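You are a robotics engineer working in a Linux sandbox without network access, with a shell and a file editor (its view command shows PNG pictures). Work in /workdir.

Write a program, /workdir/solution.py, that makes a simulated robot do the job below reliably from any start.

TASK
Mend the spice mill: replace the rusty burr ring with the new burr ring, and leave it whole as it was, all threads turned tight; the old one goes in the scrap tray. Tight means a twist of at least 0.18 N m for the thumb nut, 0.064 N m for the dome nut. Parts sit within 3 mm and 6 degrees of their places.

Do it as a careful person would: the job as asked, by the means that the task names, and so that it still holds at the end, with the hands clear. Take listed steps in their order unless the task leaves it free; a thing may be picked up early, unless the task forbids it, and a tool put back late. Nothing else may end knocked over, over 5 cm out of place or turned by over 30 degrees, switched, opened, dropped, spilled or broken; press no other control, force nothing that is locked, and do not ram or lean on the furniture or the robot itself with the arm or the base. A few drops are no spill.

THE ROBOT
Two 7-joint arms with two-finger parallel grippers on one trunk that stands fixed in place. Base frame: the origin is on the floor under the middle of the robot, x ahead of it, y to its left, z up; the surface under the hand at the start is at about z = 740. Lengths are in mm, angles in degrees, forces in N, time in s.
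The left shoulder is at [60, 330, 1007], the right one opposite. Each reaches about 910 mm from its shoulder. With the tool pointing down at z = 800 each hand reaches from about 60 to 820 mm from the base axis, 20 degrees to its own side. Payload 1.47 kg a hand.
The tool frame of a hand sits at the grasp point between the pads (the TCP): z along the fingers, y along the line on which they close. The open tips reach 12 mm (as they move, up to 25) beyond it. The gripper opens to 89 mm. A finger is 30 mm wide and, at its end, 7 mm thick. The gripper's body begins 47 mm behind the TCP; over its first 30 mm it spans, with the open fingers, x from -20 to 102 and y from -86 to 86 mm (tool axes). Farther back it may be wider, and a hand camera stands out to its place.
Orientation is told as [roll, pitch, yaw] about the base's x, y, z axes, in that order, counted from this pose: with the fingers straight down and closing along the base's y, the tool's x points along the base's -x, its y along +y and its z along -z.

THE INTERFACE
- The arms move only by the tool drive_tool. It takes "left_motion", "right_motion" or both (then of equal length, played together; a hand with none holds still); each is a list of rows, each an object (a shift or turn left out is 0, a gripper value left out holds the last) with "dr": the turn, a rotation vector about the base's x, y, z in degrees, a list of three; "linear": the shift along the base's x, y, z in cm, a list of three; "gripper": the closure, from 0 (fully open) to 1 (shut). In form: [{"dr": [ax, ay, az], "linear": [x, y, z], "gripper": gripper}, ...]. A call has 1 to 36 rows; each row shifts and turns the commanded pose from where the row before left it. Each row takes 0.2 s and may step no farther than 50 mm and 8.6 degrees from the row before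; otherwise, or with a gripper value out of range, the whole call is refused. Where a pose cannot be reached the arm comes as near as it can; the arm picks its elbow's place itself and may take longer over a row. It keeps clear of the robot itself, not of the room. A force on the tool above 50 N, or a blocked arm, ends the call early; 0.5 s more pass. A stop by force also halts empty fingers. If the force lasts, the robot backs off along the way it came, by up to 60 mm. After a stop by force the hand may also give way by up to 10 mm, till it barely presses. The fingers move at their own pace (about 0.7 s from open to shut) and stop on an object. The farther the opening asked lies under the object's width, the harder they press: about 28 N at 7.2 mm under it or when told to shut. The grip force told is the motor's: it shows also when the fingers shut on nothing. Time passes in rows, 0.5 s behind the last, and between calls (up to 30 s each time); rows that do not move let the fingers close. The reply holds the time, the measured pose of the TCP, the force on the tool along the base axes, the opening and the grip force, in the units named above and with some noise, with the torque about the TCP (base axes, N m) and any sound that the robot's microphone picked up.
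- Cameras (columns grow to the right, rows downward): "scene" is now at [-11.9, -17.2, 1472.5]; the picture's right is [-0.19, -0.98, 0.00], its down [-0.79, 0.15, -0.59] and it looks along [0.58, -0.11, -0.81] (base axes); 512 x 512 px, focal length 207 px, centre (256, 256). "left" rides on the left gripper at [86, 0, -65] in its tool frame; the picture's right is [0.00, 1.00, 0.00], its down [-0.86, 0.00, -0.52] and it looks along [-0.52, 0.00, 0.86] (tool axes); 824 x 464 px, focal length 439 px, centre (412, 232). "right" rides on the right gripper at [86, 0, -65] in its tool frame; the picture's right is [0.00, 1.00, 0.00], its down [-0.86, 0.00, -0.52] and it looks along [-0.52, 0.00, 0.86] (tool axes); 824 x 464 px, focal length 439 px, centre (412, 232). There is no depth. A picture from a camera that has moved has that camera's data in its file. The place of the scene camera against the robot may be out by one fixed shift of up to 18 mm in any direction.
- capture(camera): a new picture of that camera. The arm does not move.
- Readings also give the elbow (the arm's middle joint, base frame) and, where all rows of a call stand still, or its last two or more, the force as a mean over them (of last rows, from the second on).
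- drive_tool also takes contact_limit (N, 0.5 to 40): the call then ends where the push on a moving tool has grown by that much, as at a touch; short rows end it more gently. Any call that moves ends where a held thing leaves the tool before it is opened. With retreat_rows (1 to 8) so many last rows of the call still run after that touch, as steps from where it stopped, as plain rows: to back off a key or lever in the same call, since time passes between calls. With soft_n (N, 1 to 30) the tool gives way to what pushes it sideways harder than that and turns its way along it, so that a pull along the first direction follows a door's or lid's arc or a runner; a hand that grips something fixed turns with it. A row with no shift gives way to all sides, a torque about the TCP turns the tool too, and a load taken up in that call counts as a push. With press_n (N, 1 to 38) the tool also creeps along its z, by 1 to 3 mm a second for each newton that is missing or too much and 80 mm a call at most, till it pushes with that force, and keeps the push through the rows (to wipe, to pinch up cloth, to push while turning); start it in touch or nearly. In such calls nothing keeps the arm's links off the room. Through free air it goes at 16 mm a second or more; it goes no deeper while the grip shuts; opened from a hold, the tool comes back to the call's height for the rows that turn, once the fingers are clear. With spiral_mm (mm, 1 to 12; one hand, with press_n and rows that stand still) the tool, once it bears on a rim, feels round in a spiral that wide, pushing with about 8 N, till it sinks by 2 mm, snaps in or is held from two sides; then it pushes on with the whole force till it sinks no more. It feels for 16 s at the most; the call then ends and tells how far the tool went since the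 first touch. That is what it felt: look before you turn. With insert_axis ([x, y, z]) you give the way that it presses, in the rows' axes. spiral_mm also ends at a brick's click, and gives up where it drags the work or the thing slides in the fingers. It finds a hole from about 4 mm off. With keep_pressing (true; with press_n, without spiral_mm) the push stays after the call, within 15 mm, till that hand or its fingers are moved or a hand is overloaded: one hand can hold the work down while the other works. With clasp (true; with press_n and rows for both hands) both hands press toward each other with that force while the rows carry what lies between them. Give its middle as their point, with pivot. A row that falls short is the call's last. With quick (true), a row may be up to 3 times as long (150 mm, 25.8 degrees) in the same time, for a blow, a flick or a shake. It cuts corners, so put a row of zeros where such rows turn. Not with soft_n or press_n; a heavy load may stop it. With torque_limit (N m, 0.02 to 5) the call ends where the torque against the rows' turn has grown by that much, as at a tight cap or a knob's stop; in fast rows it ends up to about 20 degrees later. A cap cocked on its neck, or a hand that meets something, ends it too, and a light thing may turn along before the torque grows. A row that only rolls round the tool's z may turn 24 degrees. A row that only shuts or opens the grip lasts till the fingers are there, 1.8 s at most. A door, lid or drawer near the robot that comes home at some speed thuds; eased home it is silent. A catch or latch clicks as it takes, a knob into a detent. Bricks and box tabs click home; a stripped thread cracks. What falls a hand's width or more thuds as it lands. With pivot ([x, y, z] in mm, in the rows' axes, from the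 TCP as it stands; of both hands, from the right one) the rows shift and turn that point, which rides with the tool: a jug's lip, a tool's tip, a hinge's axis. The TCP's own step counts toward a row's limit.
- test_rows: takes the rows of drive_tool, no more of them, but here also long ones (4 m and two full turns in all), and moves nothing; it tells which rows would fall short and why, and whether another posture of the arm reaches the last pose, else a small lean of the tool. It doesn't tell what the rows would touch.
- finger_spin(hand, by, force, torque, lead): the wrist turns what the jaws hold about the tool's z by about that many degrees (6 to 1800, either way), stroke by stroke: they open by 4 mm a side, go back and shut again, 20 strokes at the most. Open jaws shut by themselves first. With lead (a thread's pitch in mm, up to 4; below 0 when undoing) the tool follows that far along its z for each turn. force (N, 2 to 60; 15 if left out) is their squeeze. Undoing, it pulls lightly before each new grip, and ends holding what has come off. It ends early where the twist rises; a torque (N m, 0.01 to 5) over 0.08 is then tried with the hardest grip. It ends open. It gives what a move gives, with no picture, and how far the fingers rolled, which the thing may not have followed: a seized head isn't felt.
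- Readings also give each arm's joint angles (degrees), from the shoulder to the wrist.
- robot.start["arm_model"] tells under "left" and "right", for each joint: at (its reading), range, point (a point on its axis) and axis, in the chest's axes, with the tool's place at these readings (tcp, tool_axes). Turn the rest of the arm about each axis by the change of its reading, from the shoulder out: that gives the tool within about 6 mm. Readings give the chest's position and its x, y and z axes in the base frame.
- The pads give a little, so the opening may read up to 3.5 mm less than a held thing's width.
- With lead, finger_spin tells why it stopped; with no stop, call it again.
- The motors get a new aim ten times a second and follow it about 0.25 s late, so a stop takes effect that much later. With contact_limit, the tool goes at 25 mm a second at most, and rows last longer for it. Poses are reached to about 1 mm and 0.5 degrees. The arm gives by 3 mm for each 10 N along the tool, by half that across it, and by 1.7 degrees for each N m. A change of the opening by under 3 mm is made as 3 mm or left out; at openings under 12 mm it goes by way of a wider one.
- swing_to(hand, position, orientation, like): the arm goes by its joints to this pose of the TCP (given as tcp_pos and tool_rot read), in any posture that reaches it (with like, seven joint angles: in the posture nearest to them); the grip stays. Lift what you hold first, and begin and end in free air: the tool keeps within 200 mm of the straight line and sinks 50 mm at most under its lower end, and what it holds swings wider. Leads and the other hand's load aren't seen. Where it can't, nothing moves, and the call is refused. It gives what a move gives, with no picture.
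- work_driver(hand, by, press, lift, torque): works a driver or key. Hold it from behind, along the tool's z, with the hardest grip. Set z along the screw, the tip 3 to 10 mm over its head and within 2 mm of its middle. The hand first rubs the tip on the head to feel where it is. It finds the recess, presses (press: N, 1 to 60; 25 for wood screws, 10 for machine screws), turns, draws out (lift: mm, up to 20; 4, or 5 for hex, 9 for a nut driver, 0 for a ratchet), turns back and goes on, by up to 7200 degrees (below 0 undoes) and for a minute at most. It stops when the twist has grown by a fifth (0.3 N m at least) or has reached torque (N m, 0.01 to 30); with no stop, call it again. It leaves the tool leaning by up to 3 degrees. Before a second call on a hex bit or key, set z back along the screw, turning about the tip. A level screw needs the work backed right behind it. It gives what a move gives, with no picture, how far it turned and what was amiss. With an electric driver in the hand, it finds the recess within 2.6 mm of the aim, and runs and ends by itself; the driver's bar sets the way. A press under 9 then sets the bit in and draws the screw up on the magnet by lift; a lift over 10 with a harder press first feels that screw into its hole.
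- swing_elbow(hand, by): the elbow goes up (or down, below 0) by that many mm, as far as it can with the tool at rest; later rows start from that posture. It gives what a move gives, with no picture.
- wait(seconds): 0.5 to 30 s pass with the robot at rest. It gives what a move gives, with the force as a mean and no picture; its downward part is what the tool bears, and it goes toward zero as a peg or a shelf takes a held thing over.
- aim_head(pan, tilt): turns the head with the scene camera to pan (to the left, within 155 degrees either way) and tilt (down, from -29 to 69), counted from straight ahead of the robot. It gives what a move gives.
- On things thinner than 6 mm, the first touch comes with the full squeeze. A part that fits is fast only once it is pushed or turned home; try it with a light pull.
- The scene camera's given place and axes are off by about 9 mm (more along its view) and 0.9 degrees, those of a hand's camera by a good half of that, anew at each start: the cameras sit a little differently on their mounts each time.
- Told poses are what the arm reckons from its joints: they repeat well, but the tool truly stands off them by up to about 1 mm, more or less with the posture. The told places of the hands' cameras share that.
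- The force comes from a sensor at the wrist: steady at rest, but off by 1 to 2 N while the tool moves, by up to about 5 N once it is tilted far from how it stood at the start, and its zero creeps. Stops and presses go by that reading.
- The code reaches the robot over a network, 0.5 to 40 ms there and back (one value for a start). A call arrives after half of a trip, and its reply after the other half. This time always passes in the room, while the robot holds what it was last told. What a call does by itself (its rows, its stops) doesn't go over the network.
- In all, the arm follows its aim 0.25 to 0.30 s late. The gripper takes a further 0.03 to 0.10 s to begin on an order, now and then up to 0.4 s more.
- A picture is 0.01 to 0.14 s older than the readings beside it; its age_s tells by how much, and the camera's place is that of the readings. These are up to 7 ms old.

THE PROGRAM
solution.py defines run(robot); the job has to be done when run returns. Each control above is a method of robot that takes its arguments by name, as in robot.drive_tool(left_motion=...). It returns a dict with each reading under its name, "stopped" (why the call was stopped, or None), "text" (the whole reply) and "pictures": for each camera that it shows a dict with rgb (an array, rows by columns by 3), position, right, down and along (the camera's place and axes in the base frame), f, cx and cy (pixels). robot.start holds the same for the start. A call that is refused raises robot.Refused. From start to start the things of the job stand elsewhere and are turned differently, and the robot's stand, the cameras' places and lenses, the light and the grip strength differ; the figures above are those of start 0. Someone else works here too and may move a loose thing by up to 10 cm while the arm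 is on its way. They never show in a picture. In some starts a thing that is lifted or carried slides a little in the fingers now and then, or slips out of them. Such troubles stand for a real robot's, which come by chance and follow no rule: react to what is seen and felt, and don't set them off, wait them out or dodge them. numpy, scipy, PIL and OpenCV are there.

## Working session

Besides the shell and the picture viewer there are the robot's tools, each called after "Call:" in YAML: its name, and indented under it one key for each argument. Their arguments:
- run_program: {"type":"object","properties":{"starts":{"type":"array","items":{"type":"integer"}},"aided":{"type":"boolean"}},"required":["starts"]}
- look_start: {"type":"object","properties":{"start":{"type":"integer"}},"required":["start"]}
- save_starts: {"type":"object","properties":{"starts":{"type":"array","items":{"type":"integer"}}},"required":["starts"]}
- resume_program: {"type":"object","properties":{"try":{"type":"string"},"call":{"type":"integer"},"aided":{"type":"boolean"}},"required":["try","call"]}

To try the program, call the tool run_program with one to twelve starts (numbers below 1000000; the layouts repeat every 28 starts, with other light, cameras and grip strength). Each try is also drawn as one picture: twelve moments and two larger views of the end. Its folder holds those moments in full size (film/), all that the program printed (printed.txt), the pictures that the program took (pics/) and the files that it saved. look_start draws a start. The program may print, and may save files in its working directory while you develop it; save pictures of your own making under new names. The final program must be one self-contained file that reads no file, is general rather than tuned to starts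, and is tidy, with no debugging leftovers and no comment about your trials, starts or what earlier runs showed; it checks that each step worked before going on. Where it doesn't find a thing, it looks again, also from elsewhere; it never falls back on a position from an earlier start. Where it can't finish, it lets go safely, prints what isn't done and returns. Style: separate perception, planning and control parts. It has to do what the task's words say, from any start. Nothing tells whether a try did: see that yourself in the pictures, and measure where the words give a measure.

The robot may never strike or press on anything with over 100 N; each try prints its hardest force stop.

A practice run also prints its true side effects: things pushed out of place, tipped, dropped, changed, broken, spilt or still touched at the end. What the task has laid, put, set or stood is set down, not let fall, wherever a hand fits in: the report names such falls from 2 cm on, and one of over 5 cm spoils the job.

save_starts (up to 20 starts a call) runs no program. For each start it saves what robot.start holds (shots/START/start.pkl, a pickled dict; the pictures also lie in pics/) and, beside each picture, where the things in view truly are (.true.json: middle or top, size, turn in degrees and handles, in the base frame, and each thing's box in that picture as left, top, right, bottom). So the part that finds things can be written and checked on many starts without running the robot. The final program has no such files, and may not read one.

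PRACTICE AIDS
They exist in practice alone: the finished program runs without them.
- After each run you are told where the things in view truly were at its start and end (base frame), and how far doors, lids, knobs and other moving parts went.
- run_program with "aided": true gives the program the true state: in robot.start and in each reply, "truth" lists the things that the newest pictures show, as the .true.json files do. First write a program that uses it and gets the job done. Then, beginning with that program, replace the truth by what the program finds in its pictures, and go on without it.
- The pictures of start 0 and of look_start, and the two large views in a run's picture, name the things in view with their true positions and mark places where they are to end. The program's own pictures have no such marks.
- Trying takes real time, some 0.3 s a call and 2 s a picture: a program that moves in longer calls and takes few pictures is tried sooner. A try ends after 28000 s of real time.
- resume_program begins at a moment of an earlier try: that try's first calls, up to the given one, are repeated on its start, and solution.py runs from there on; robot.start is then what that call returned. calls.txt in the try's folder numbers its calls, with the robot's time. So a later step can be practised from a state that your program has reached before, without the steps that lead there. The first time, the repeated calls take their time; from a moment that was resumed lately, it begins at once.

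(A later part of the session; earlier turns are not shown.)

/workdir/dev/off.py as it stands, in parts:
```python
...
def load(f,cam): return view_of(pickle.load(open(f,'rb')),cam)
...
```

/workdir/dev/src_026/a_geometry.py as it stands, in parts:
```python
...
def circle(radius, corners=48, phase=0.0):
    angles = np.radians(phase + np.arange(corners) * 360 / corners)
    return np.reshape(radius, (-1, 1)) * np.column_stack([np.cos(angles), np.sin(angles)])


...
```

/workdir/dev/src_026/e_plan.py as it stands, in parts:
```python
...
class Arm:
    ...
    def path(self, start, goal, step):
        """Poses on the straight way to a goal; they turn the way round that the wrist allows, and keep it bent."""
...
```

Call:
run_program:
  starts: [1012,1013,1014,1015,1016,1017,1018,1019,1020,1021,1022,1023]

```text
start 1012: the program ran to its end; ended at 1580 s after 775 calls; force stops 0; side effects: none; picture: runs/026_start1012/film.png
truly, at the start (base frame, mm): spice drawer middle [655.0, -5.0, 771.0], turned -180.0 degrees; burr spindle middle [655.0, -30.0, 861.0], turned -180.0 degrees; new burr ring middle [812.0, -72.0, 753.0], turned 75.0 degrees; hopper middle [655.0, -30.0, 858.0], turned -180.0 degrees; crank handle middle [613.0, -30.0, 912.0], turned -180.0 degrees; thumb nut middle [707.0, 22.0, 833.0], turned -180.0 degrees; thumb nut middle [603.0, -82.0, 833.0], turned -180.0 degrees; dome nut middle [655.0, -30.0, 911.0], turned -180.0 degrees; rusty burr ring middle [655.0, -30.0, 823.0], turned -180.0 degrees; scrap tray top [461.0, -88.0, 744.0], turned 176.0 degrees; mill leaflet middle [675.0, -308.0, 873.0], turned -180.0 degrees; scrap tray middle [461.0, -88.0, 753.0], turned 176.0 degrees; spice mill box middle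 [655.0, -30.0, 790.0], turned -180.0 degrees
truly, at the end (base frame, mm): spice drawer middle [653.0, -4.0, 771.0], turned -179.0 degrees; burr spindle middle [653.0, -28.0, 861.0], turned 175.0 degrees; new burr ring middle [654.0, -28.0, 823.0], turned 60.0 degrees; hopper middle [654.0, -28.0, 858.0], turned 180.0 degrees; crank handle middle [612.0, -30.0, 913.0], turned -177.0 degrees; thumb nut middle [705.0, 24.0, 833.0], turned -38.0 degrees; dome nut middle [653.0, -28.0, 911.0], turned 24.0 degrees; rusty burr ring middle [461.0, -87.0, 757.0], turned 146.0 degrees; scrap tray top [461.0, -88.0, 744.0], turned 176.0 degrees
The thumb nut is tight at 0.37 N m after 6.2 turns.
Trying to put on the thumb nut: the thumb nut was not where it had been seen.
The thumb nut is tight at 0.31 N m after 6.3 turns.
The dome nut is tight at 0.33 N m after 6.1 turns.
The mill is mended, and the rusty ring is in the scrap tray.

start 1013: the program ran to its end; ended at 1515 s after 729 calls; force stops 0; side effects: none; picture: runs/026_start1013/film.png
truly, at the start (base frame, mm): spice drawer middle [605.0, 195.0, 771.0], turned -180.0 degrees; burr spindle middle [605.0, 170.0, 861.0], turned -180.0 degrees; new burr ring middle [462.0, 156.0, 753.0], turned 101.0 degrees; hopper middle [605.0, 170.0, 858.0], turned -180.0 degrees; crank handle middle [563.0, 170.0, 912.0], turned -180.0 degrees; thumb nut middle [657.0, 222.0, 833.0], turned -180.0 degrees; thumb nut middle [553.0, 118.0, 833.0], turned -180.0 degrees; dome nut middle [604.0, 170.0, 911.0], turned -180.0 degrees; rusty burr ring middle [605.0, 170.0, 823.0], turned -180.0 degrees; scrap tray top [410.0, 55.0, 744.0], turned 176.0 degrees; scrap tray middle [410.0, 55.0, 753.0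], turned 176.0 degrees; mill leaflet middle [625.0, -108.0, 873.0], turned -180.0 degrees; spice mill box middle [605.0, 170.0, 790.0], turned -180.0 degrees
truly, at the end (base frame, mm): burr spindle middle [605.0, 171.0, 861.0], turned 173.0 degrees; new burr ring middle [605.0, 171.0, 823.0], turned 60.0 degrees; hopper middle [605.0, 172.0, 858.0], turned 180.0 degrees; crank handle middle [563.0, 171.0, 913.0], turned -179.0 degrees; thumb nut middle [657.0, 223.0, 833.0], turned 67.0 degrees; thumb nut middle [552.0, 119.0, 833.0], turned 25.0 degrees; dome nut middle [604.0, 171.0, 911.0], turned 48.0 degrees; rusty burr ring middle [409.0, 55.0, 757.0], turned 26.0 degrees; scrap tray top [410.0, 55.0, 744.0], turned 176.0 degrees; folded yellow t-shirt middle [572.0, -547.0, 771.0], turned 1.0 degrees; folded yellow t-shirt middle [580.0, -536.0, 750.0], turned -1.0 degrees
Trying to put on the thumb nut: the thumb nut was not where it had been seen.
The thumb nut is tight at 0.37 N m after 6.3 turns.
The thumb nut is tight at 0.31 N m after 6.3 turns.
The dome nut is tight at 0.18 N m after 6.1 turns.
The mill is mended, and the rusty ring is in the scrap tray.

start 1014: the program ran to its end; ended at 1328 s after 660 calls; force stops 0; side effects: none; picture: runs/026_start1014/film.png
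truly, at the start (base frame, mm): spice drawer middle [605.0, 45.0, 771.0], turned -180.0 degrees; burr spindle middle [605.0, 20.0, 861.0], turned -180.0 degrees; new burr ring middle [821.0, 74.0, 753.0], turned 166.0 degrees; hopper middle [605.0, 20.0, 858.0], turned -180.0 degrees; crank handle middle [563.0, 20.0, 912.0], turned -180.0 degrees; thumb nut middle [657.0, 72.0, 833.0], turned -180.0 degrees; thumb nut middle [553.0, -32.0, 833.0], turned -180.0 degrees; dome nut middle [605.0, 20.0, 911.0], turned -180.0 degrees; rusty burr ring middle [605.0, 20.0, 823.0], turned 180.0 degrees; scrap tray top [417.0, -59.0, 744.0], turned -169.0 degrees; scrap tray middle [417.0, -59.0, 753.0], turned -169.0 degrees; mill leaflet middle [625.0, -259.0, 873.0], turned -180.0 degrees; spice mill box middle [605.0, 20.0, 790.0], turned -180.0 degrees
truly, at the end (base frame, mm): burr spindle middle [604.0, 21.0, 861.0], turned 177.0 degrees; new burr ring middle [604.0, 21.0, 823.0], turned -180.0 degrees; hopper middle [605.0, 21.0, 858.0], turned -180.0 degrees; crank handle middle [562.0, 18.0, 913.0], turned -176.0 degrees; thumb nut middle [656.0, 73.0, 833.0], turned 55.0 degrees; thumb nut middle [552.0, -31.0, 833.0], turned 88.0 degrees; dome nut middle [604.0, 21.0, 911.0], turned -68.0 degrees; rusty burr ring middle [416.0, -59.0, 757.0], turned 161.0 degrees; scrap tray top [417.0, -59.0, 744.0], turned -169.0 degrees; mill leaflet middle [625.0, -259.0, 873.0], turned -180.0 degrees
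The thumb nut is tight at 0.33 N m after 6.1 turns.
The thumb nut is tight at 0.32 N m after 6.1 turns.
The dome nut is tight at 0.37 N m after 6.1 turns.
The mill is mended, and the rusty ring is in the scrap tray.

start 1015: the program ran to its end; ended at 1428 s after 711 calls; force stops 0; side effects: none; picture: runs/026_start1015/film.png
truly, at the start (base frame, mm): spice drawer middle [605.0, -5.0, 771.0], turned -180.0 degrees; burr spindle middle [605.0, -30.0, 861.0], turned -180.0 degrees; new burr ring middle [827.0, -69.0, 753.0], turned 149.0 degrees; hopper middle [605.0, -30.0, 858.0], turned -180.0 degrees; crank handle middle [563.0, -30.0, 912.0], turned -180.0 degrees; thumb nut middle [657.0, 22.0, 833.0], turned -180.0 degrees; thumb nut middle [553.0, -82.0, 833.0], turned -180.0 degrees; dome nut middle [605.0, -30.0, 911.0], turned -180.0 degrees; rusty burr ring middle [605.0, -30.0, 823.0], turned -180.0 degrees; scrap tray top [441.0, -71.0, 744.0], turned 176.0 degrees; mill leaflet middle [625.0, -308.0, 873.0], turned -180.0 degrees; scrap tray middle [441.0, -71.0, 753.0], turned 176.0 degrees; spice mill box middle [605.0, -30.0, 790.0], turned -180.0 degrees
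truly, at the end (base frame, mm): burr spindle middle [602.0, -29.0, 861.0], turned 171.0 degrees; new burr ring middle [603.0, -29.0, 823.0], turned 61.0 degrees; hopper middle [602.0, -29.0, 858.0], turned -179.0 degrees; crank handle middle [560.0, -28.0, 913.0], turned 179.0 degrees; thumb nut middle [654.0, 24.0, 833.0], turned 41.0 degrees; thumb nut middle [552.0, -81.0, 833.0], turned 79.0 degrees; dome nut middle [601.0, -29.0, 911.0], turned 14.0 degrees; rusty burr ring middle [442.0, -71.0, 757.0], turned -33.0 degrees; scrap tray top [441.0, -71.0, 744.0], turned 176.0 degrees; mill leaflet middle [625.0, -308.0, 873.0], turned -180.0 degrees
The thumb nut is tight at 0.31 N m after 6.2 turns.
The thumb nut is tight at 0.29 N m after 6.2 turns.
The dome nut is tight at 0.24 N m after 6.1 turns.
The mill is mended, and the rusty ring is in the scrap tray.

start 1016: the program ran to its end; ended at 1329 s after 651 calls; force stops 0; side effects: none; picture: runs/026_start1016/film.png
truly, at the start (base frame, mm): spice drawer middle [655.0, 195.0, 771.0], turned -180.0 degrees; burr spindle middle [655.0, 170.0, 861.0], turned -180.0 degrees; new burr ring middle [825.0, 80.0, 753.0], turned -12.0 degrees; hopper middle [655.0, 170.0, 858.0], turned -180.0 degrees; crank handle middle [613.0, 170.0, 912.0], turned -180.0 degrees; thumb nut middle [707.0, 222.0, 833.0], turned -180.0 degrees; thumb nut middle [603.0, 118.0, 833.0], turned -180.0 degrees; dome nut middle [655.0, 170.0, 911.0], turned -180.0 degrees; rusty burr ring middle [655.0, 170.0, 823.0], turned 180.0 degrees; scrap tray top [458.0, 128.0, 744.0], turned -176.0 degrees; mill leaflet middle [615.0, -111.0, 873.0], turned 180.0 degrees; scrap tray middle [458.0, 128.0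, 753.0], turned -176.0 degrees
truly, at the end (base frame, mm): burr spindle middle [654.0, 170.0, 861.0], turned 173.0 degrees; new burr ring middle [654.0, 171.0, 823.0], turned -120.0 degrees; hopper middle [654.0, 170.0, 858.0], turned -180.0 degrees; crank handle middle [612.0, 170.0, 913.0], turned -179.0 degrees; thumb nut middle [706.0, 223.0, 833.0], turned 70.0 degrees; thumb nut middle [602.0, 119.0, 833.0], turned 83.0 degrees; dome nut middle [653.0, 170.0, 911.0], turned -73.0 degrees; rusty burr ring middle [458.0, 129.0, 757.0], turned 154.0 degrees; scrap tray top [458.0, 128.0, 744.0], turned -176.0 degrees
The thumb nut is tight at 0.32 N m after 6.0 turns.
The thumb nut is tight at 0.32 N m after 6.1 turns.
The dome nut is tight at 0.21 N m after 6.1 turns.
The mill is mended, and the rusty ring is in the scrap tray.

start 1017: the program ran to its end; ended at 1480 s after 726 calls; force stops 0; side effects: none; picture: runs/026_start1017/film.png
truly, at the start (base frame, mm): spice drawer middle [555.0, 45.0, 771.0], turned -180.0 degrees; burr spindle middle [555.0, 20.0, 861.0], turned -180.0 degrees; new burr ring middle [682.0, -81.0, 753.0], turned -16.0 degrees; hopper middle [555.0, 20.0, 858.0], turned -180.0 degrees; crank handle middle [513.0, 20.0, 912.0], turned -180.0 degrees; thumb nut middle [607.0, 72.0, 833.0], turned -180.0 degrees; thumb nut middle [503.0, -32.0, 833.0], turned -180.0 degrees; dome nut middle [555.0, 20.0, 911.0], turned -180.0 degrees; rusty burr ring middle [555.0, 20.0, 823.0], turned 180.0 degrees; scrap tray top [379.0, -20.0, 744.0], turned -153.0 degrees; mill leaflet middle [575.0, -259.0, 873.0], turned -180.0 degrees; scrap tray middle [379.0, -20.0, 753.0], turned -153.0 degrees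; spice mill box middle [555.0, 20.0, 790.0], turned -180.0 degrees
truly, at the end (base frame, mm): burr spindle middle [554.0, 20.0, 861.0], turned 171.0 degrees; new burr ring middle [554.0, 20.0, 823.0], turned 60.0 degrees; hopper middle [554.0, 21.0, 858.0], turned -180.0 degrees; crank handle middle [512.0, 21.0, 913.0], turned 180.0 degrees; thumb nut middle [606.0, 73.0, 833.0], turned -146.0 degrees; thumb nut middle [502.0, -32.0, 833.0], turned 76.0 degrees; dome nut middle [554.0, 21.0, 911.0], turned -72.0 degrees; rusty burr ring middle [380.0, -20.0, 757.0], turned 177.0 degrees; scrap tray top [379.0, -20.0, 744.0], turned -153.0 degrees; mill leaflet middle [575.0, -259.0, 873.0], turned -180.0 degrees
Trying to put on the hopper: the hopper did not go onto its seat.
The thumb nut is tight at 0.29 N m after 6.2 turns.
The thumb nut is tight at 0.30 N m after 6.3 turns.
The dome nut is tight at 0.36 N m after 6.1 turns.
The mill is mended, and the rusty ring is in the scrap tray.

start 1018: the program ran to its end; ended at 1508 s after 756 calls; force stops 0; side effects: none; picture: runs/026_start1018/film.png
truly, at the start (base frame, mm): spice drawer middle [605.0, 195.0, 771.0], turned -180.0 degrees; burr spindle middle [605.0, 170.0, 861.0], turned -180.0 degrees; new burr ring middle [768.0, 128.0, 753.0], turned -129.0 degrees; hopper middle [605.0, 170.0, 858.0], turned -180.0 degrees; crank handle middle [563.0, 170.0, 912.0], turned -180.0 degrees; thumb nut middle [657.0, 222.0, 833.0], turned -180.0 degrees; thumb nut middle [553.0, 118.0, 833.0], turned -180.0 degrees; dome nut middle [605.0, 170.0, 911.0], turned -180.0 degrees; rusty burr ring middle [605.0, 170.0, 823.0], turned 180.0 degrees; scrap tray top [412.0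, 80.0, 744.0], turned -162.0 degrees; mill leaflet middle [625.0, -109.0, 873.0], turned -180.0 degrees; scrap tray middle [412.0, 80.0, 753.0], turned -162.0 degrees; spice mill box middle [605.0, 170.0, 790.0], turned -180.0 degrees
truly, at the end (base frame, mm): burr spindle middle [603.0, 171.0, 861.0], turned 170.0 degrees; new burr ring middle [604.0, 171.0, 823.0], turned -119.0 degrees; hopper middle [603.0, 171.0, 858.0], turned -179.0 degrees; crank handle middle [561.0, 173.0, 912.0], turned 177.0 degrees; thumb nut middle [655.0, 224.0, 833.0], turned 35.0 degrees; thumb nut middle [552.0, 119.0, 833.0], turned 85.0 degrees; dome nut middle [602.0, 171.0, 911.0], turned -73.0 degrees; rusty burr ring middle [411.0, 80.0, 757.0], turned 49.0 degrees; scrap tray top [412.0, 80.0, 744.0], turned -162.0 degrees; folded yellow t-shirt middle [572.0, -547.0, 771.0], turned 1.0 degrees; folded yellow t-shirt middle [579.0, -536.0, 750.0], turned -1.0 degrees
The thumb nut is tight at 0.39 N m after 6.2 turns.
Trying to put on the thumb nut: the thumb nut was not between the fingers.
The thumb nut is tight at 0.29 N m after 6.2 turns.
The dome nut is tight at 0.30 N m after 6.1 turns.
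The mill is mended, and the rusty ring is in the scrap tray.

start 1019: the program ran to its end; ended at 3356 s after 989 calls; force stops 0; side effects: none; picture: runs/026_start1019/film.png
truly, at the start (base frame, mm): spice drawer middle [655.0, -5.0, 771.0], turned -180.0 degrees; burr spindle middle [655.0, -30.0, 861.0], turned -180.0 degrees; new burr ring middle [793.0, 93.0, 753.0], turned 115.0 degrees; hopper middle [655.0, -30.0, 858.0], turned -180.0 degrees; crank handle middle [613.0, -30.0, 912.0], turned -180.0 degrees; thumb nut middle [707.0, 22.0, 833.0], turned -180.0 degrees; thumb nut middle [603.0, -82.0, 833.0], turned -180.0 degrees; rusty burr ring middle [655.0, -30.0, 823.0], turned -180.0 degrees; scrap tray top [477.0, -122.0, 744.0], turned -154.0 degrees; scrap tray middle [477.0, -122.0, 753.0], turned -154.0 degrees; mill leaflet middle [675.0, -308.0, 873.0], turned -180.0 degrees; spice mill box middle [655.0, -30.0, 790.0], turned -180.0 degrees
truly, at the end (base frame, mm): spice drawer middle [655.0, -5.0, 771.0], turned 180.0 degrees; burr spindle middle [655.0, -29.0, 861.0], turned -177.0 degrees; new burr ring middle [867.0, 42.0, 753.0], turned 115.0 degrees; hopper middle [462.0, 67.0, 776.0], turned 180.0 degrees; crank handle middle [598.0, 98.0, 760.0], turned -30.0 degrees; thumb nut middle [432.0, -38.0, 747.0], turned -173.0 degrees; thumb nut middle [496.0, -31.0, 747.0], turned 95.0 degrees; rusty burr ring middle [478.0, -122.0, 757.0], turned 176.0 degrees; scrap tray top [477.0, -122.0, 744.0], turned -154.0 degrees
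Trying to put on the new burr ring: the new burr ring was not where it had been seen.
Trying to put on the new burr ring: the new burr ring was not found.
Trying to put on the new burr ring: the new burr ring was not found.
Trying to put on the new burr ring: the new burr ring was not found.
Trying to put on the new burr ring: the new burr ring was not found.
Trying to put on the new burr ring: the new burr ring was not found.
Trying to put on the new burr ring: the new burr ring was not found.
Trying to put on the new burr ring: the new burr ring was not found.
Trying to put on the new burr ring: the new burr ring was not found.
Trying to put on the new burr ring: the new burr ring was not found.
Not done: put on the new burr ring; put on the hopper; put on the thumb nut; put on the thumb nut; put on the crank; put on the dome nut; clear the hands

start 1020: the program ran to its end; ended at 1420 s after 667 calls; force stops 0; side effects: none; picture: runs/026_start1020/film.png
truly, at the start (base frame, mm): spice drawer middle [605.0, 145.0, 771.0], turned -180.0 degrees; burr spindle middle [605.0, 120.0, 861.0], turned -180.0 degrees; new burr ring middle [761.0, 150.0, 753.0], turned -111.0 degrees; hopper middle [605.0, 120.0, 858.0], turned -180.0 degrees; crank handle middle [563.0, 120.0, 912.0], turned -180.0 degrees; thumb nut middle [657.0, 172.0, 833.0], turned -180.0 degrees; thumb nut middle [553.0, 68.0, 833.0], turned -180.0 degrees; dome nut middle [605.0, 120.0, 911.0], turned -180.0 degrees; rusty burr ring middle [605.0, 120.0, 823.0], turned 180.0 degrees; scrap tray top [438.0, 86.0, 744.0], turned -169.0 degrees; mill leaflet middle [625.0, -159.0, 873.0], turned -180.0 degrees; scrap tray middle [438.0, 86.0, 753.0], turned -169.0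 degrees; spice mill box middle [605.0, 120.0, 790.0], turned -180.0 degrees
truly, at the end (base frame, mm): burr spindle middle [603.0, 121.0, 861.0], turned 171.0 degrees; new burr ring middle [604.0, 121.0, 823.0], turned -120.0 degrees; hopper middle [604.0, 121.0, 858.0], turned -180.0 degrees; crank handle middle [562.0, 121.0, 913.0], turned 179.0 degrees; thumb nut middle [656.0, 173.0, 833.0], turned 83.0 degrees; thumb nut middle [553.0, 69.0, 833.0], turned 77.0 degrees; dome nut middle [603.0, 121.0, 911.0], turned -74.0 degrees; rusty burr ring middle [438.0, 85.0, 757.0], turned -19.0 degrees; scrap tray top [438.0, 86.0, 744.0], turned -169.0 degrees; folded yellow t-shirt middle [572.0, -597.0, 771.0], turned 1.0 degrees
Trying to put on the hopper: the hopper did not go onto its seat.
The thumb nut is tight at 0.39 N m after 6.2 turns.
The thumb nut is tight at 0.39 N m after 6.0 turns.
The dome nut is tight at 0.37 N m after 6.1 turns.
The mill is mended, and the rusty ring is in the scrap tray.

start 1021: the program ran to its end; ended at 1416 s after 682 calls; force stops 0; side effects: none; picture: runs/026_start1021/film.png
truly, at the start (base frame, mm): spice drawer middle [555.0, 45.0, 771.0], turned -180.0 degrees; burr spindle middle [555.0, 20.0, 861.0], turned -180.0 degrees; new burr ring middle [746.0, -48.0, 753.0], turned 47.0 degrees; hopper middle [555.0, 20.0, 858.0], turned -180.0 degrees; crank handle middle [513.0, 20.0, 912.0], turned -180.0 degrees; thumb nut middle [607.0, 72.0, 833.0], turned -180.0 degrees; thumb nut middle [503.0, -32.0, 833.0], turned -180.0 degrees; dome nut middle [555.0, 20.0, 911.0], turned -180.0 degrees; rusty burr ring middle [555.0, 20.0, 823.0], turned -180.0 degrees; scrap tray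 top [386.0, -81.0, 744.0], turned 180.0 degrees; spice mill box middle [555.0, 20.0, 790.0], turned -180.0 degrees; mill leaflet middle [575.0, -258.0, 873.0], turned -180.0 degrees; scrap tray middle [386.0, -81.0, 753.0], turned 180.0 degrees
truly, at the end (base frame, mm): burr spindle middle [555.0, 22.0, 861.0], turned 172.0 degrees; new burr ring middle [555.0, 22.0, 823.0], turned 60.0 degrees; hopper middle [556.0, 22.0, 858.0], turned 0.0 degrees; crank handle middle [514.0, 22.0, 913.0], turned -180.0 degrees; thumb nut middle [607.0, 73.0, 833.0], turned 86.0 degrees; thumb nut middle [503.0, -31.0, 833.0], turned 73.0 degrees; dome nut middle [555.0, 22.0, 911.0], turned -40.0 degrees; rusty burr ring middle [386.0, -82.0, 757.0], turned 150.0 degrees; scrap tray top [386.0, -81.0, 744.0], turned 180.0 degrees; mill leaflet middle [575.0, -258.0, 873.0], turned -180.0 degrees
Trying to put on the hopper: the hopper was not between the fingers.
The thumb nut is tight at 0.32 N m after 6.1 turns.
The thumb nut is tight at 0.29 N m after 6.1 turns.
The dome nut is tight at 0.39 N m after 6.1 turns.
The mill is mended, and the rusty ring is in the scrap tray.

start 1022: the program ran to its end; ended at 1785 s after 838 calls; force stops 0; side effects: none; picture: runs/026_start1022/film.png
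truly, at the start (base frame, mm): spice drawer middle [605.0, 45.0, 771.0], turned -180.0 degrees; burr spindle middle [605.0, 20.0, 861.0], turned -180.0 degrees; new burr ring middle [763.0, 31.0, 753.0], turned -88.0 degrees; hopper middle [605.0, 20.0, 858.0], turned -180.0 degrees; crank handle middle [563.0, 20.0, 912.0], turned -180.0 degrees; thumb nut middle [657.0, 72.0, 833.0], turned -180.0 degrees; thumb nut middle [553.0, -32.0, 833.0], turned -180.0 degrees; dome nut middle [605.0, 20.0, 911.0], turned -180.0 degrees; rusty burr ring middle [605.0, 20.0, 823.0], turned 180.0 degrees; scrap tray top [423.0, -51.0, 744.0], turned 160.0 degrees; scrap tray middle [423.0, -51.0, 753.0], turned 160.0 degrees; mill leaflet middle [625.0, -259.0, 873.0], turned -180.0 degrees
truly, at the end (base frame, mm): burr spindle middle [604.0, 20.0, 861.0], turned 172.0 degrees; new burr ring middle [604.0, 20.0, 823.0], turned -60.0 degrees; hopper middle [604.0, 20.0, 858.0], turned 180.0 degrees; crank handle middle [562.0, 21.0, 913.0], turned 179.0 degrees; thumb nut middle [656.0, 72.0, 833.0], turned 66.0 degrees; thumb nut middle [552.0, -31.0, 833.0], turned 142.0 degrees; dome nut middle [603.0, 21.0, 911.0], turned -79.0 degrees; rusty burr ring middle [425.0, -53.0, 757.0], turned -50.0 degrees; scrap tray top [423.0, -51.0, 744.0], turned 160.0 degrees; mill leaflet middle [625.0, -259.0, 873.0], turned -180.0 degrees
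Trying to put on the hopper: the hopper did not go onto its seat.
Trying to put on the hopper: the hopper did not go onto its seat.
Trying to put on the thumb nut: the thumb nut slipped out of the fingers.
The thumb nut is tight at 0.29 N m after 6.1 turns.
The thumb nut is tight at 0.38 N m after 6.1 turns.
The dome nut is tight at 0.32 N m after 6.1 turns.
The mill is mended, and the rusty ring is in the scrap tray.

start 1023: the program ran to its end; ended at 1550 s after 776 calls; force stops 0; side effects: none; picture: runs/026_start1023/film.png
truly, at the start (base frame, mm): spice drawer middle [505.0, 195.0, 771.0], turned -180.0 degrees; burr spindle middle [505.0, 170.0, 861.0], turned -180.0 degrees; new burr ring middle [717.0, 234.0, 753.0], turned -28.0 degrees; hopper middle [505.0, 170.0, 858.0], turned -180.0 degrees; crank handle middle [463.0, 170.0, 912.0], turned -180.0 degrees; thumb nut middle [557.0, 222.0, 833.0], turned -180.0 degrees; thumb nut middle [453.0, 118.0, 833.0], turned -180.0 degrees; dome nut middle [504.0, 170.0, 911.0], turned -180.0 degrees; rusty burr ring middle [505.0, 170.0, 823.0], turned -180.0 degrees; scrap tray top [318.0, 133.0, 744.0], turned 168.0 degrees; spice mill box middle [505.0, 170.0, 790.0], turned -180.0 degrees; mill leaflet middle [525.0, -108.0, 873.0], turned -180.0 degrees; scrap tray middle [318.0, 133.0, 753.0], turned 168.0 degrees
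truly, at the end (base frame, mm): burr spindle middle [504.0, 171.0, 861.0], turned 174.0 degrees; new burr ring middle [505.0, 171.0, 823.0], turned -59.0 degrees; hopper middle [504.0, 171.0, 858.0], turned -179.0 degrees; crank handle middle [462.0, 171.0, 912.0], turned -179.0 degrees; thumb nut middle [555.0, 224.0, 833.0], turned 121.0 degrees; thumb nut middle [453.0, 119.0, 833.0], turned 80.0 degrees; dome nut middle [503.0, 171.0, 911.0], turned -69.0 degrees; rusty burr ring middle [318.0, 133.0, 757.0], turned 138.0 degrees; scrap tray top [318.0, 133.0, 744.0], turned 168.0 degrees; folded yellow t-shirt middle [472.0, -547.0, 771.0], turned 1.0 degrees; folded yellow t-shirt middle [480.0, -536.0, 750.0], turned -1.0 degrees; spice mill box middle [504.0, 171.0, 790.0], turned -179.0 degrees
The thumb nut is tight at 0.32 N m after 6.1 turns.
Trying to put on the thumb nut: the thumb nut slipped out of the fingers.
The thumb nut is tight at 0.29 N m after 6.3 turns.
The dome nut is tight at 0.30 N m after 6.1 turns.
The mill is mended, and the rusty ring is in the scrap tray.
```

```bash
cd /workdir; ls runs/026_start1019; ls runs/026_start1019/pics | wc -l; grep -n capture runs/026_start1019/calls.txt | sed -n 1,90p | tr '\n' ';' | cut -c1-3500; ls runs/026_start1019/pics | sed -n 40,140p | tr '\n' ' '
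```

```text
calls.txt
film
film.png
pics
printed.txt
solution.py
440
9:9 14.4 s capture;14:14 26.6 s capture;16:16 30.3 s capture;19:19 33.2 s capture;22:22 37.6 s capture;25:25 42.1 s capture;29:29 49.2 s capture;32:32 56.0 s capture;40:40 101.0 s capture;43:43 105.7 s capture;46:46 108.8 s capture;50:50 114.4 s capture;53:53 118.7 s capture;55:55 122.7 s capture;70:70 160.5 s capture;101:101 253.7 s capture;107:107 261.8 s capture;112:112 268.5 s capture;126:126 298.2 s capture;132:132 306.2 s capture;141:141 325.6 s capture;217:217 482.1 s capture;223:223 490.5 s capture;228:228 499.2 s capture;305:305 650.8 s capture;311:311 659.6 s capture;319:319 677.1 s capture;328:328 698.9 s capture;334:334 707.1 s capture;342:342 724.8 s capture;352:352 747.2 s capture;358:358 756.2 s capture;364:364 765.2 s capture;369:369 773.4 s capture;373:373 779.6 s capture;375:375 784.4 s capture;378:378 820.2 s capture;381:381 825.9 s capture;386:386 866.9 s capture;389:389 871.8 s capture;392:392 876.6 s capture;395:395 914.2 s capture;397:397 918.3 s capture;400:400 923.4 s capture;403:403 961.0 s capture;405:405 965.0 s capture;408:408 969.8 s capture;411:411 1007.4 s capture;415:415 1013.2 s capture;418:418 1018.1 s capture;422:422 1034.3 s capture;426:426 1041.0 s capture;430:430 1081.6 s capture;433:433 1086.5 s capture;436:436 1091.3 s capture;440:440 1129.9 s capture;444:444 1135.7 s capture;447:447 1140.5 s capture;451:451 1158.5 s capture;454:454 1164.4 s capture;456:456 1199.0 s capture;458:458 1203.9 s capture;461:461 1213.4 s capture;464:464 1219.0 s capture;468:468 1232.9 s capture;471:471 1237.9 s capture;475:475 1243.9 s capture;478:478 1258.9 s capture;482:482 1265.0 s capture;486:486 1271.0 s capture;490:490 1286.4 s capture;494:494 1293.1 s capture;497:497 1307.5 s capture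;499:499 1312.3 s capture;502:502 1324.2 s capture;504:504 1329.1 s capture;507:507 1364.9 s capture;510:510 1370.5 s capture;515:515 1411.6 s capture;518:518 1416.4 s capture;521:521 1421.2 s capture;524:524 1458.8 s capture;527:527 1463.7 s capture;530:530 1468.5 s capture;533:533 1506.1 s capture;535:535 1509.9 s capture;538:538 1514.8 s capture;541:541 1529.0 s capture;545:545 1535.6 s capture;548:548 1572.6 s capture;
1004_left.png 1006_left.json 1006_left.png 1010_left.json 1010_left.png 1014_left.json 1014_left.png 1018_left.json 1018_left.png 1022_left.json 1022_left.png 1026_left.json 1026_left.png 1028_left.json 1028_left.png 1032_left.json 1032_left.png 1035_left.json 1035_left.png 1039_left.json 1039_left.png 1043_left.json 1043_left.png 1046_left.json 1046_left.png 1051_left.json 1051_left.png 1055_left.json 1055_left.png 1058_left.json 1058_left.png 127_right.json 127_right.png 134_right.json 134_right.png 139_right.json 139_right.png 155_right.json 155_right.png 161_right.json 161_right.png 172_left.json 172_left.png 255_left.json 255_left.png 261_left.json 261_left.png 266_left.json 266_left.png 348_left.json 348_left.png 355_left.json 355_left.png 363_right.json 363_right.png 373_right.json 373_right.png 379_right.json 379_right.png 387_left.json 387_left.png 398_left.json 398_left.png 404_left.json 404_left.png 410_left.json 410_left.png 416_left.json 416_left.png 420_left.json 420_left.png 422_left.json 422_left.png 426_left.json 426_left.png 429_left.json 429_left.png 435_left.json 435_left.png 438_left.json 438_left.png 441_left.json 441_left.png 445_left.json 445_left.png 447_left.json 447_left.png 450_left.json 450_left.png 453_left.json 453_left.png 456_left.json 456_left.png 459_left.json 459_left.png 462_left.json 462_left.png 466_left.json 466_left.png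 470_left.json 470_left.png 
```

View /workdir/runs/026_start1019/film.png

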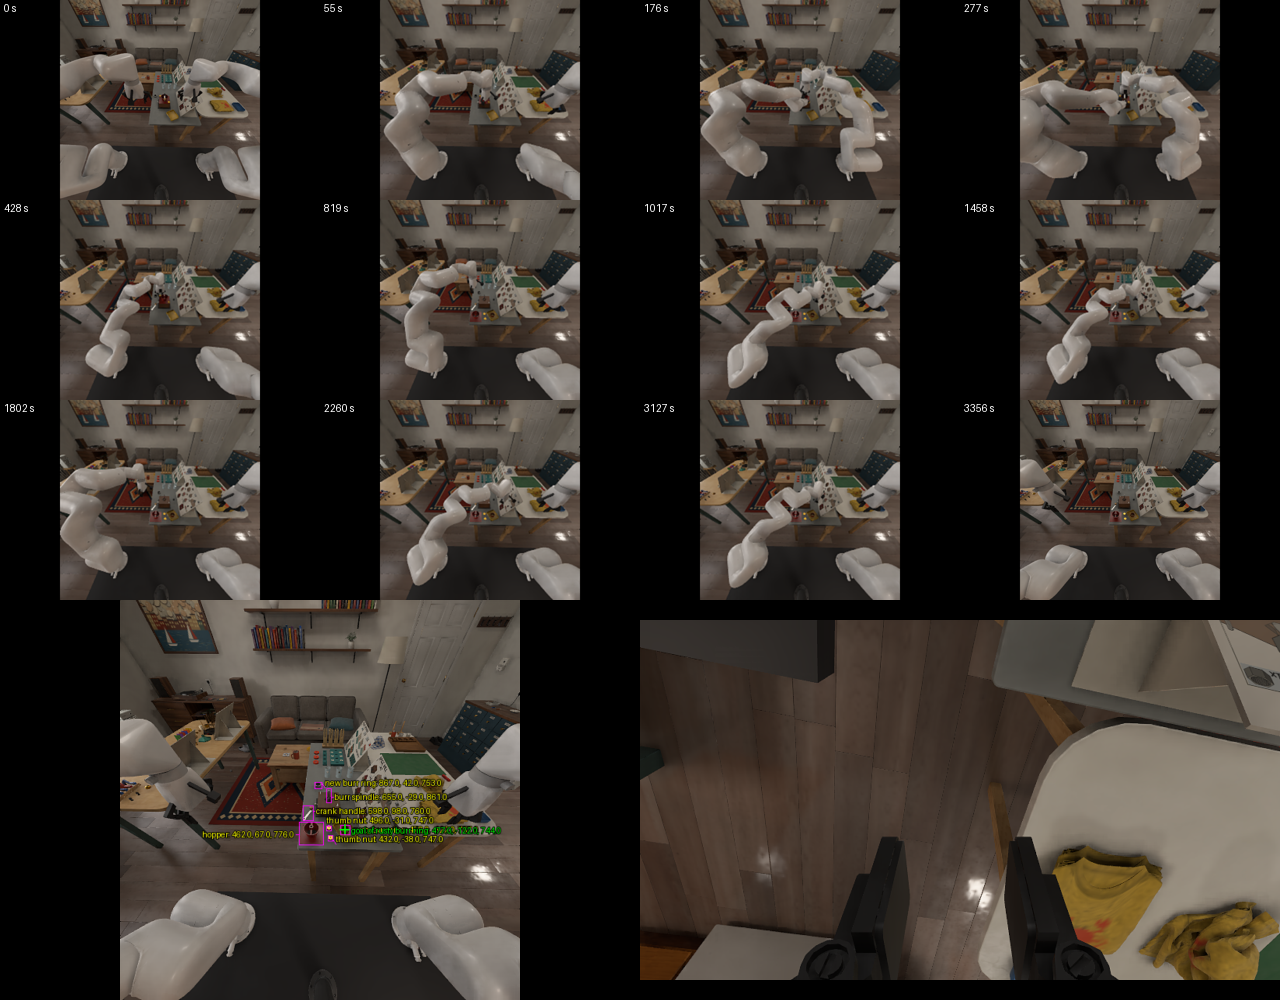

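```bash
cd /workdir; cat dev/off.py; cat runs/026_start1019/pics/420_left.json | head -c 700; python - <<'EOF'
import cv2,glob,os,numpy as np,json
fs=sorted(glob.glob('/workdir/runs/026_start1019/pics/*_left.png'),key=lambda f:int(os.path.basename(f).split('_')[0]))
fs=[f for f in fs if 410<=int(os.path.basename(f).split('_')[0])][:25]
ims=[]
for f in fs:
    im=cv2.imread(f); j=json.load(open(f[:-3]+'json'))
    try:
        p=np.array([867,42,753.])-j['position']; u=j['cx']+j['f']*(p@j['right'])/(p@j['along']); v=j['cy']+j['f']*(p@j['down'])/(p@j['along'])
        cv2.circle(im,(int(u),int(v)),70,(0,255,0),2)
    except Exception as e: print(e)
    im=cv2.resize(im,(370,208)); cv2.putText(im,os.path.basename(f),(5,18),0,0.6,(0,255,255),2); ims.append(im)
cv2.imwrite('/workdir/dev/v.png',np.vstack([np.hstack(ims[i:i+5]) for i in range(0,25,5)]))
EOF
```

```text
from geo import *
import time,os
g=lib('a','b','c'); globals().update(g)
def view_of(r,cam,st=None):
    h=list(r['pictures'])[0]; st=st or r['state']
    v=View(r['pictures'][h],cam,st[h+'_tcp_pos'],st[h+'_finger_gap']); v.truth=r.get('truth'); v.state=st; v.hand=h; v.rgb=np.asarray(r['pictures'][h]['rgb'])
    return v
def load(f,cam): return view_of(pickle.load(open(f,'rb')),cam)
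def vec(T): return np.r_[T[:3,3],Rotation.from_matrix(T[:3,:3]).as_rotvec(degrees=True)]
def truth(v,name): return [t for t in v.truth if name in t['name'] and 'centre' in t]
def calibrated(s):
    cam=Camera(); cam.error,F=np.load(f'/workdir/dev/cal{s}.npy'); return cam,F
def pic(s,n,cam): return load(f'/workdir/runs/016_start{s}/{n}.pkl',cam)
STARTS=(13,10,23,41,38,51,12,24)
BODY=BOX+HOPPER+THUMB_NUT.placed(shift(52,52,4))+THUMB_NUT.placed(shift(-52,-52,4))
TOP=DOME_NUT.placed(shift(0,0,79))+CRANK.placed(shift(0,0,72.3))
{"position": [747.6, 17.8, 1052.1], "right": [-0.9045, 0.1133, -0.4111], "down": [-0.0732, 0.9085, 0.4114], "along": [0.4201, 0.4022, -0.8135], "f": 438.8, "cx": 412.0, "cy": 232.0, "age_s": 0.02}
```

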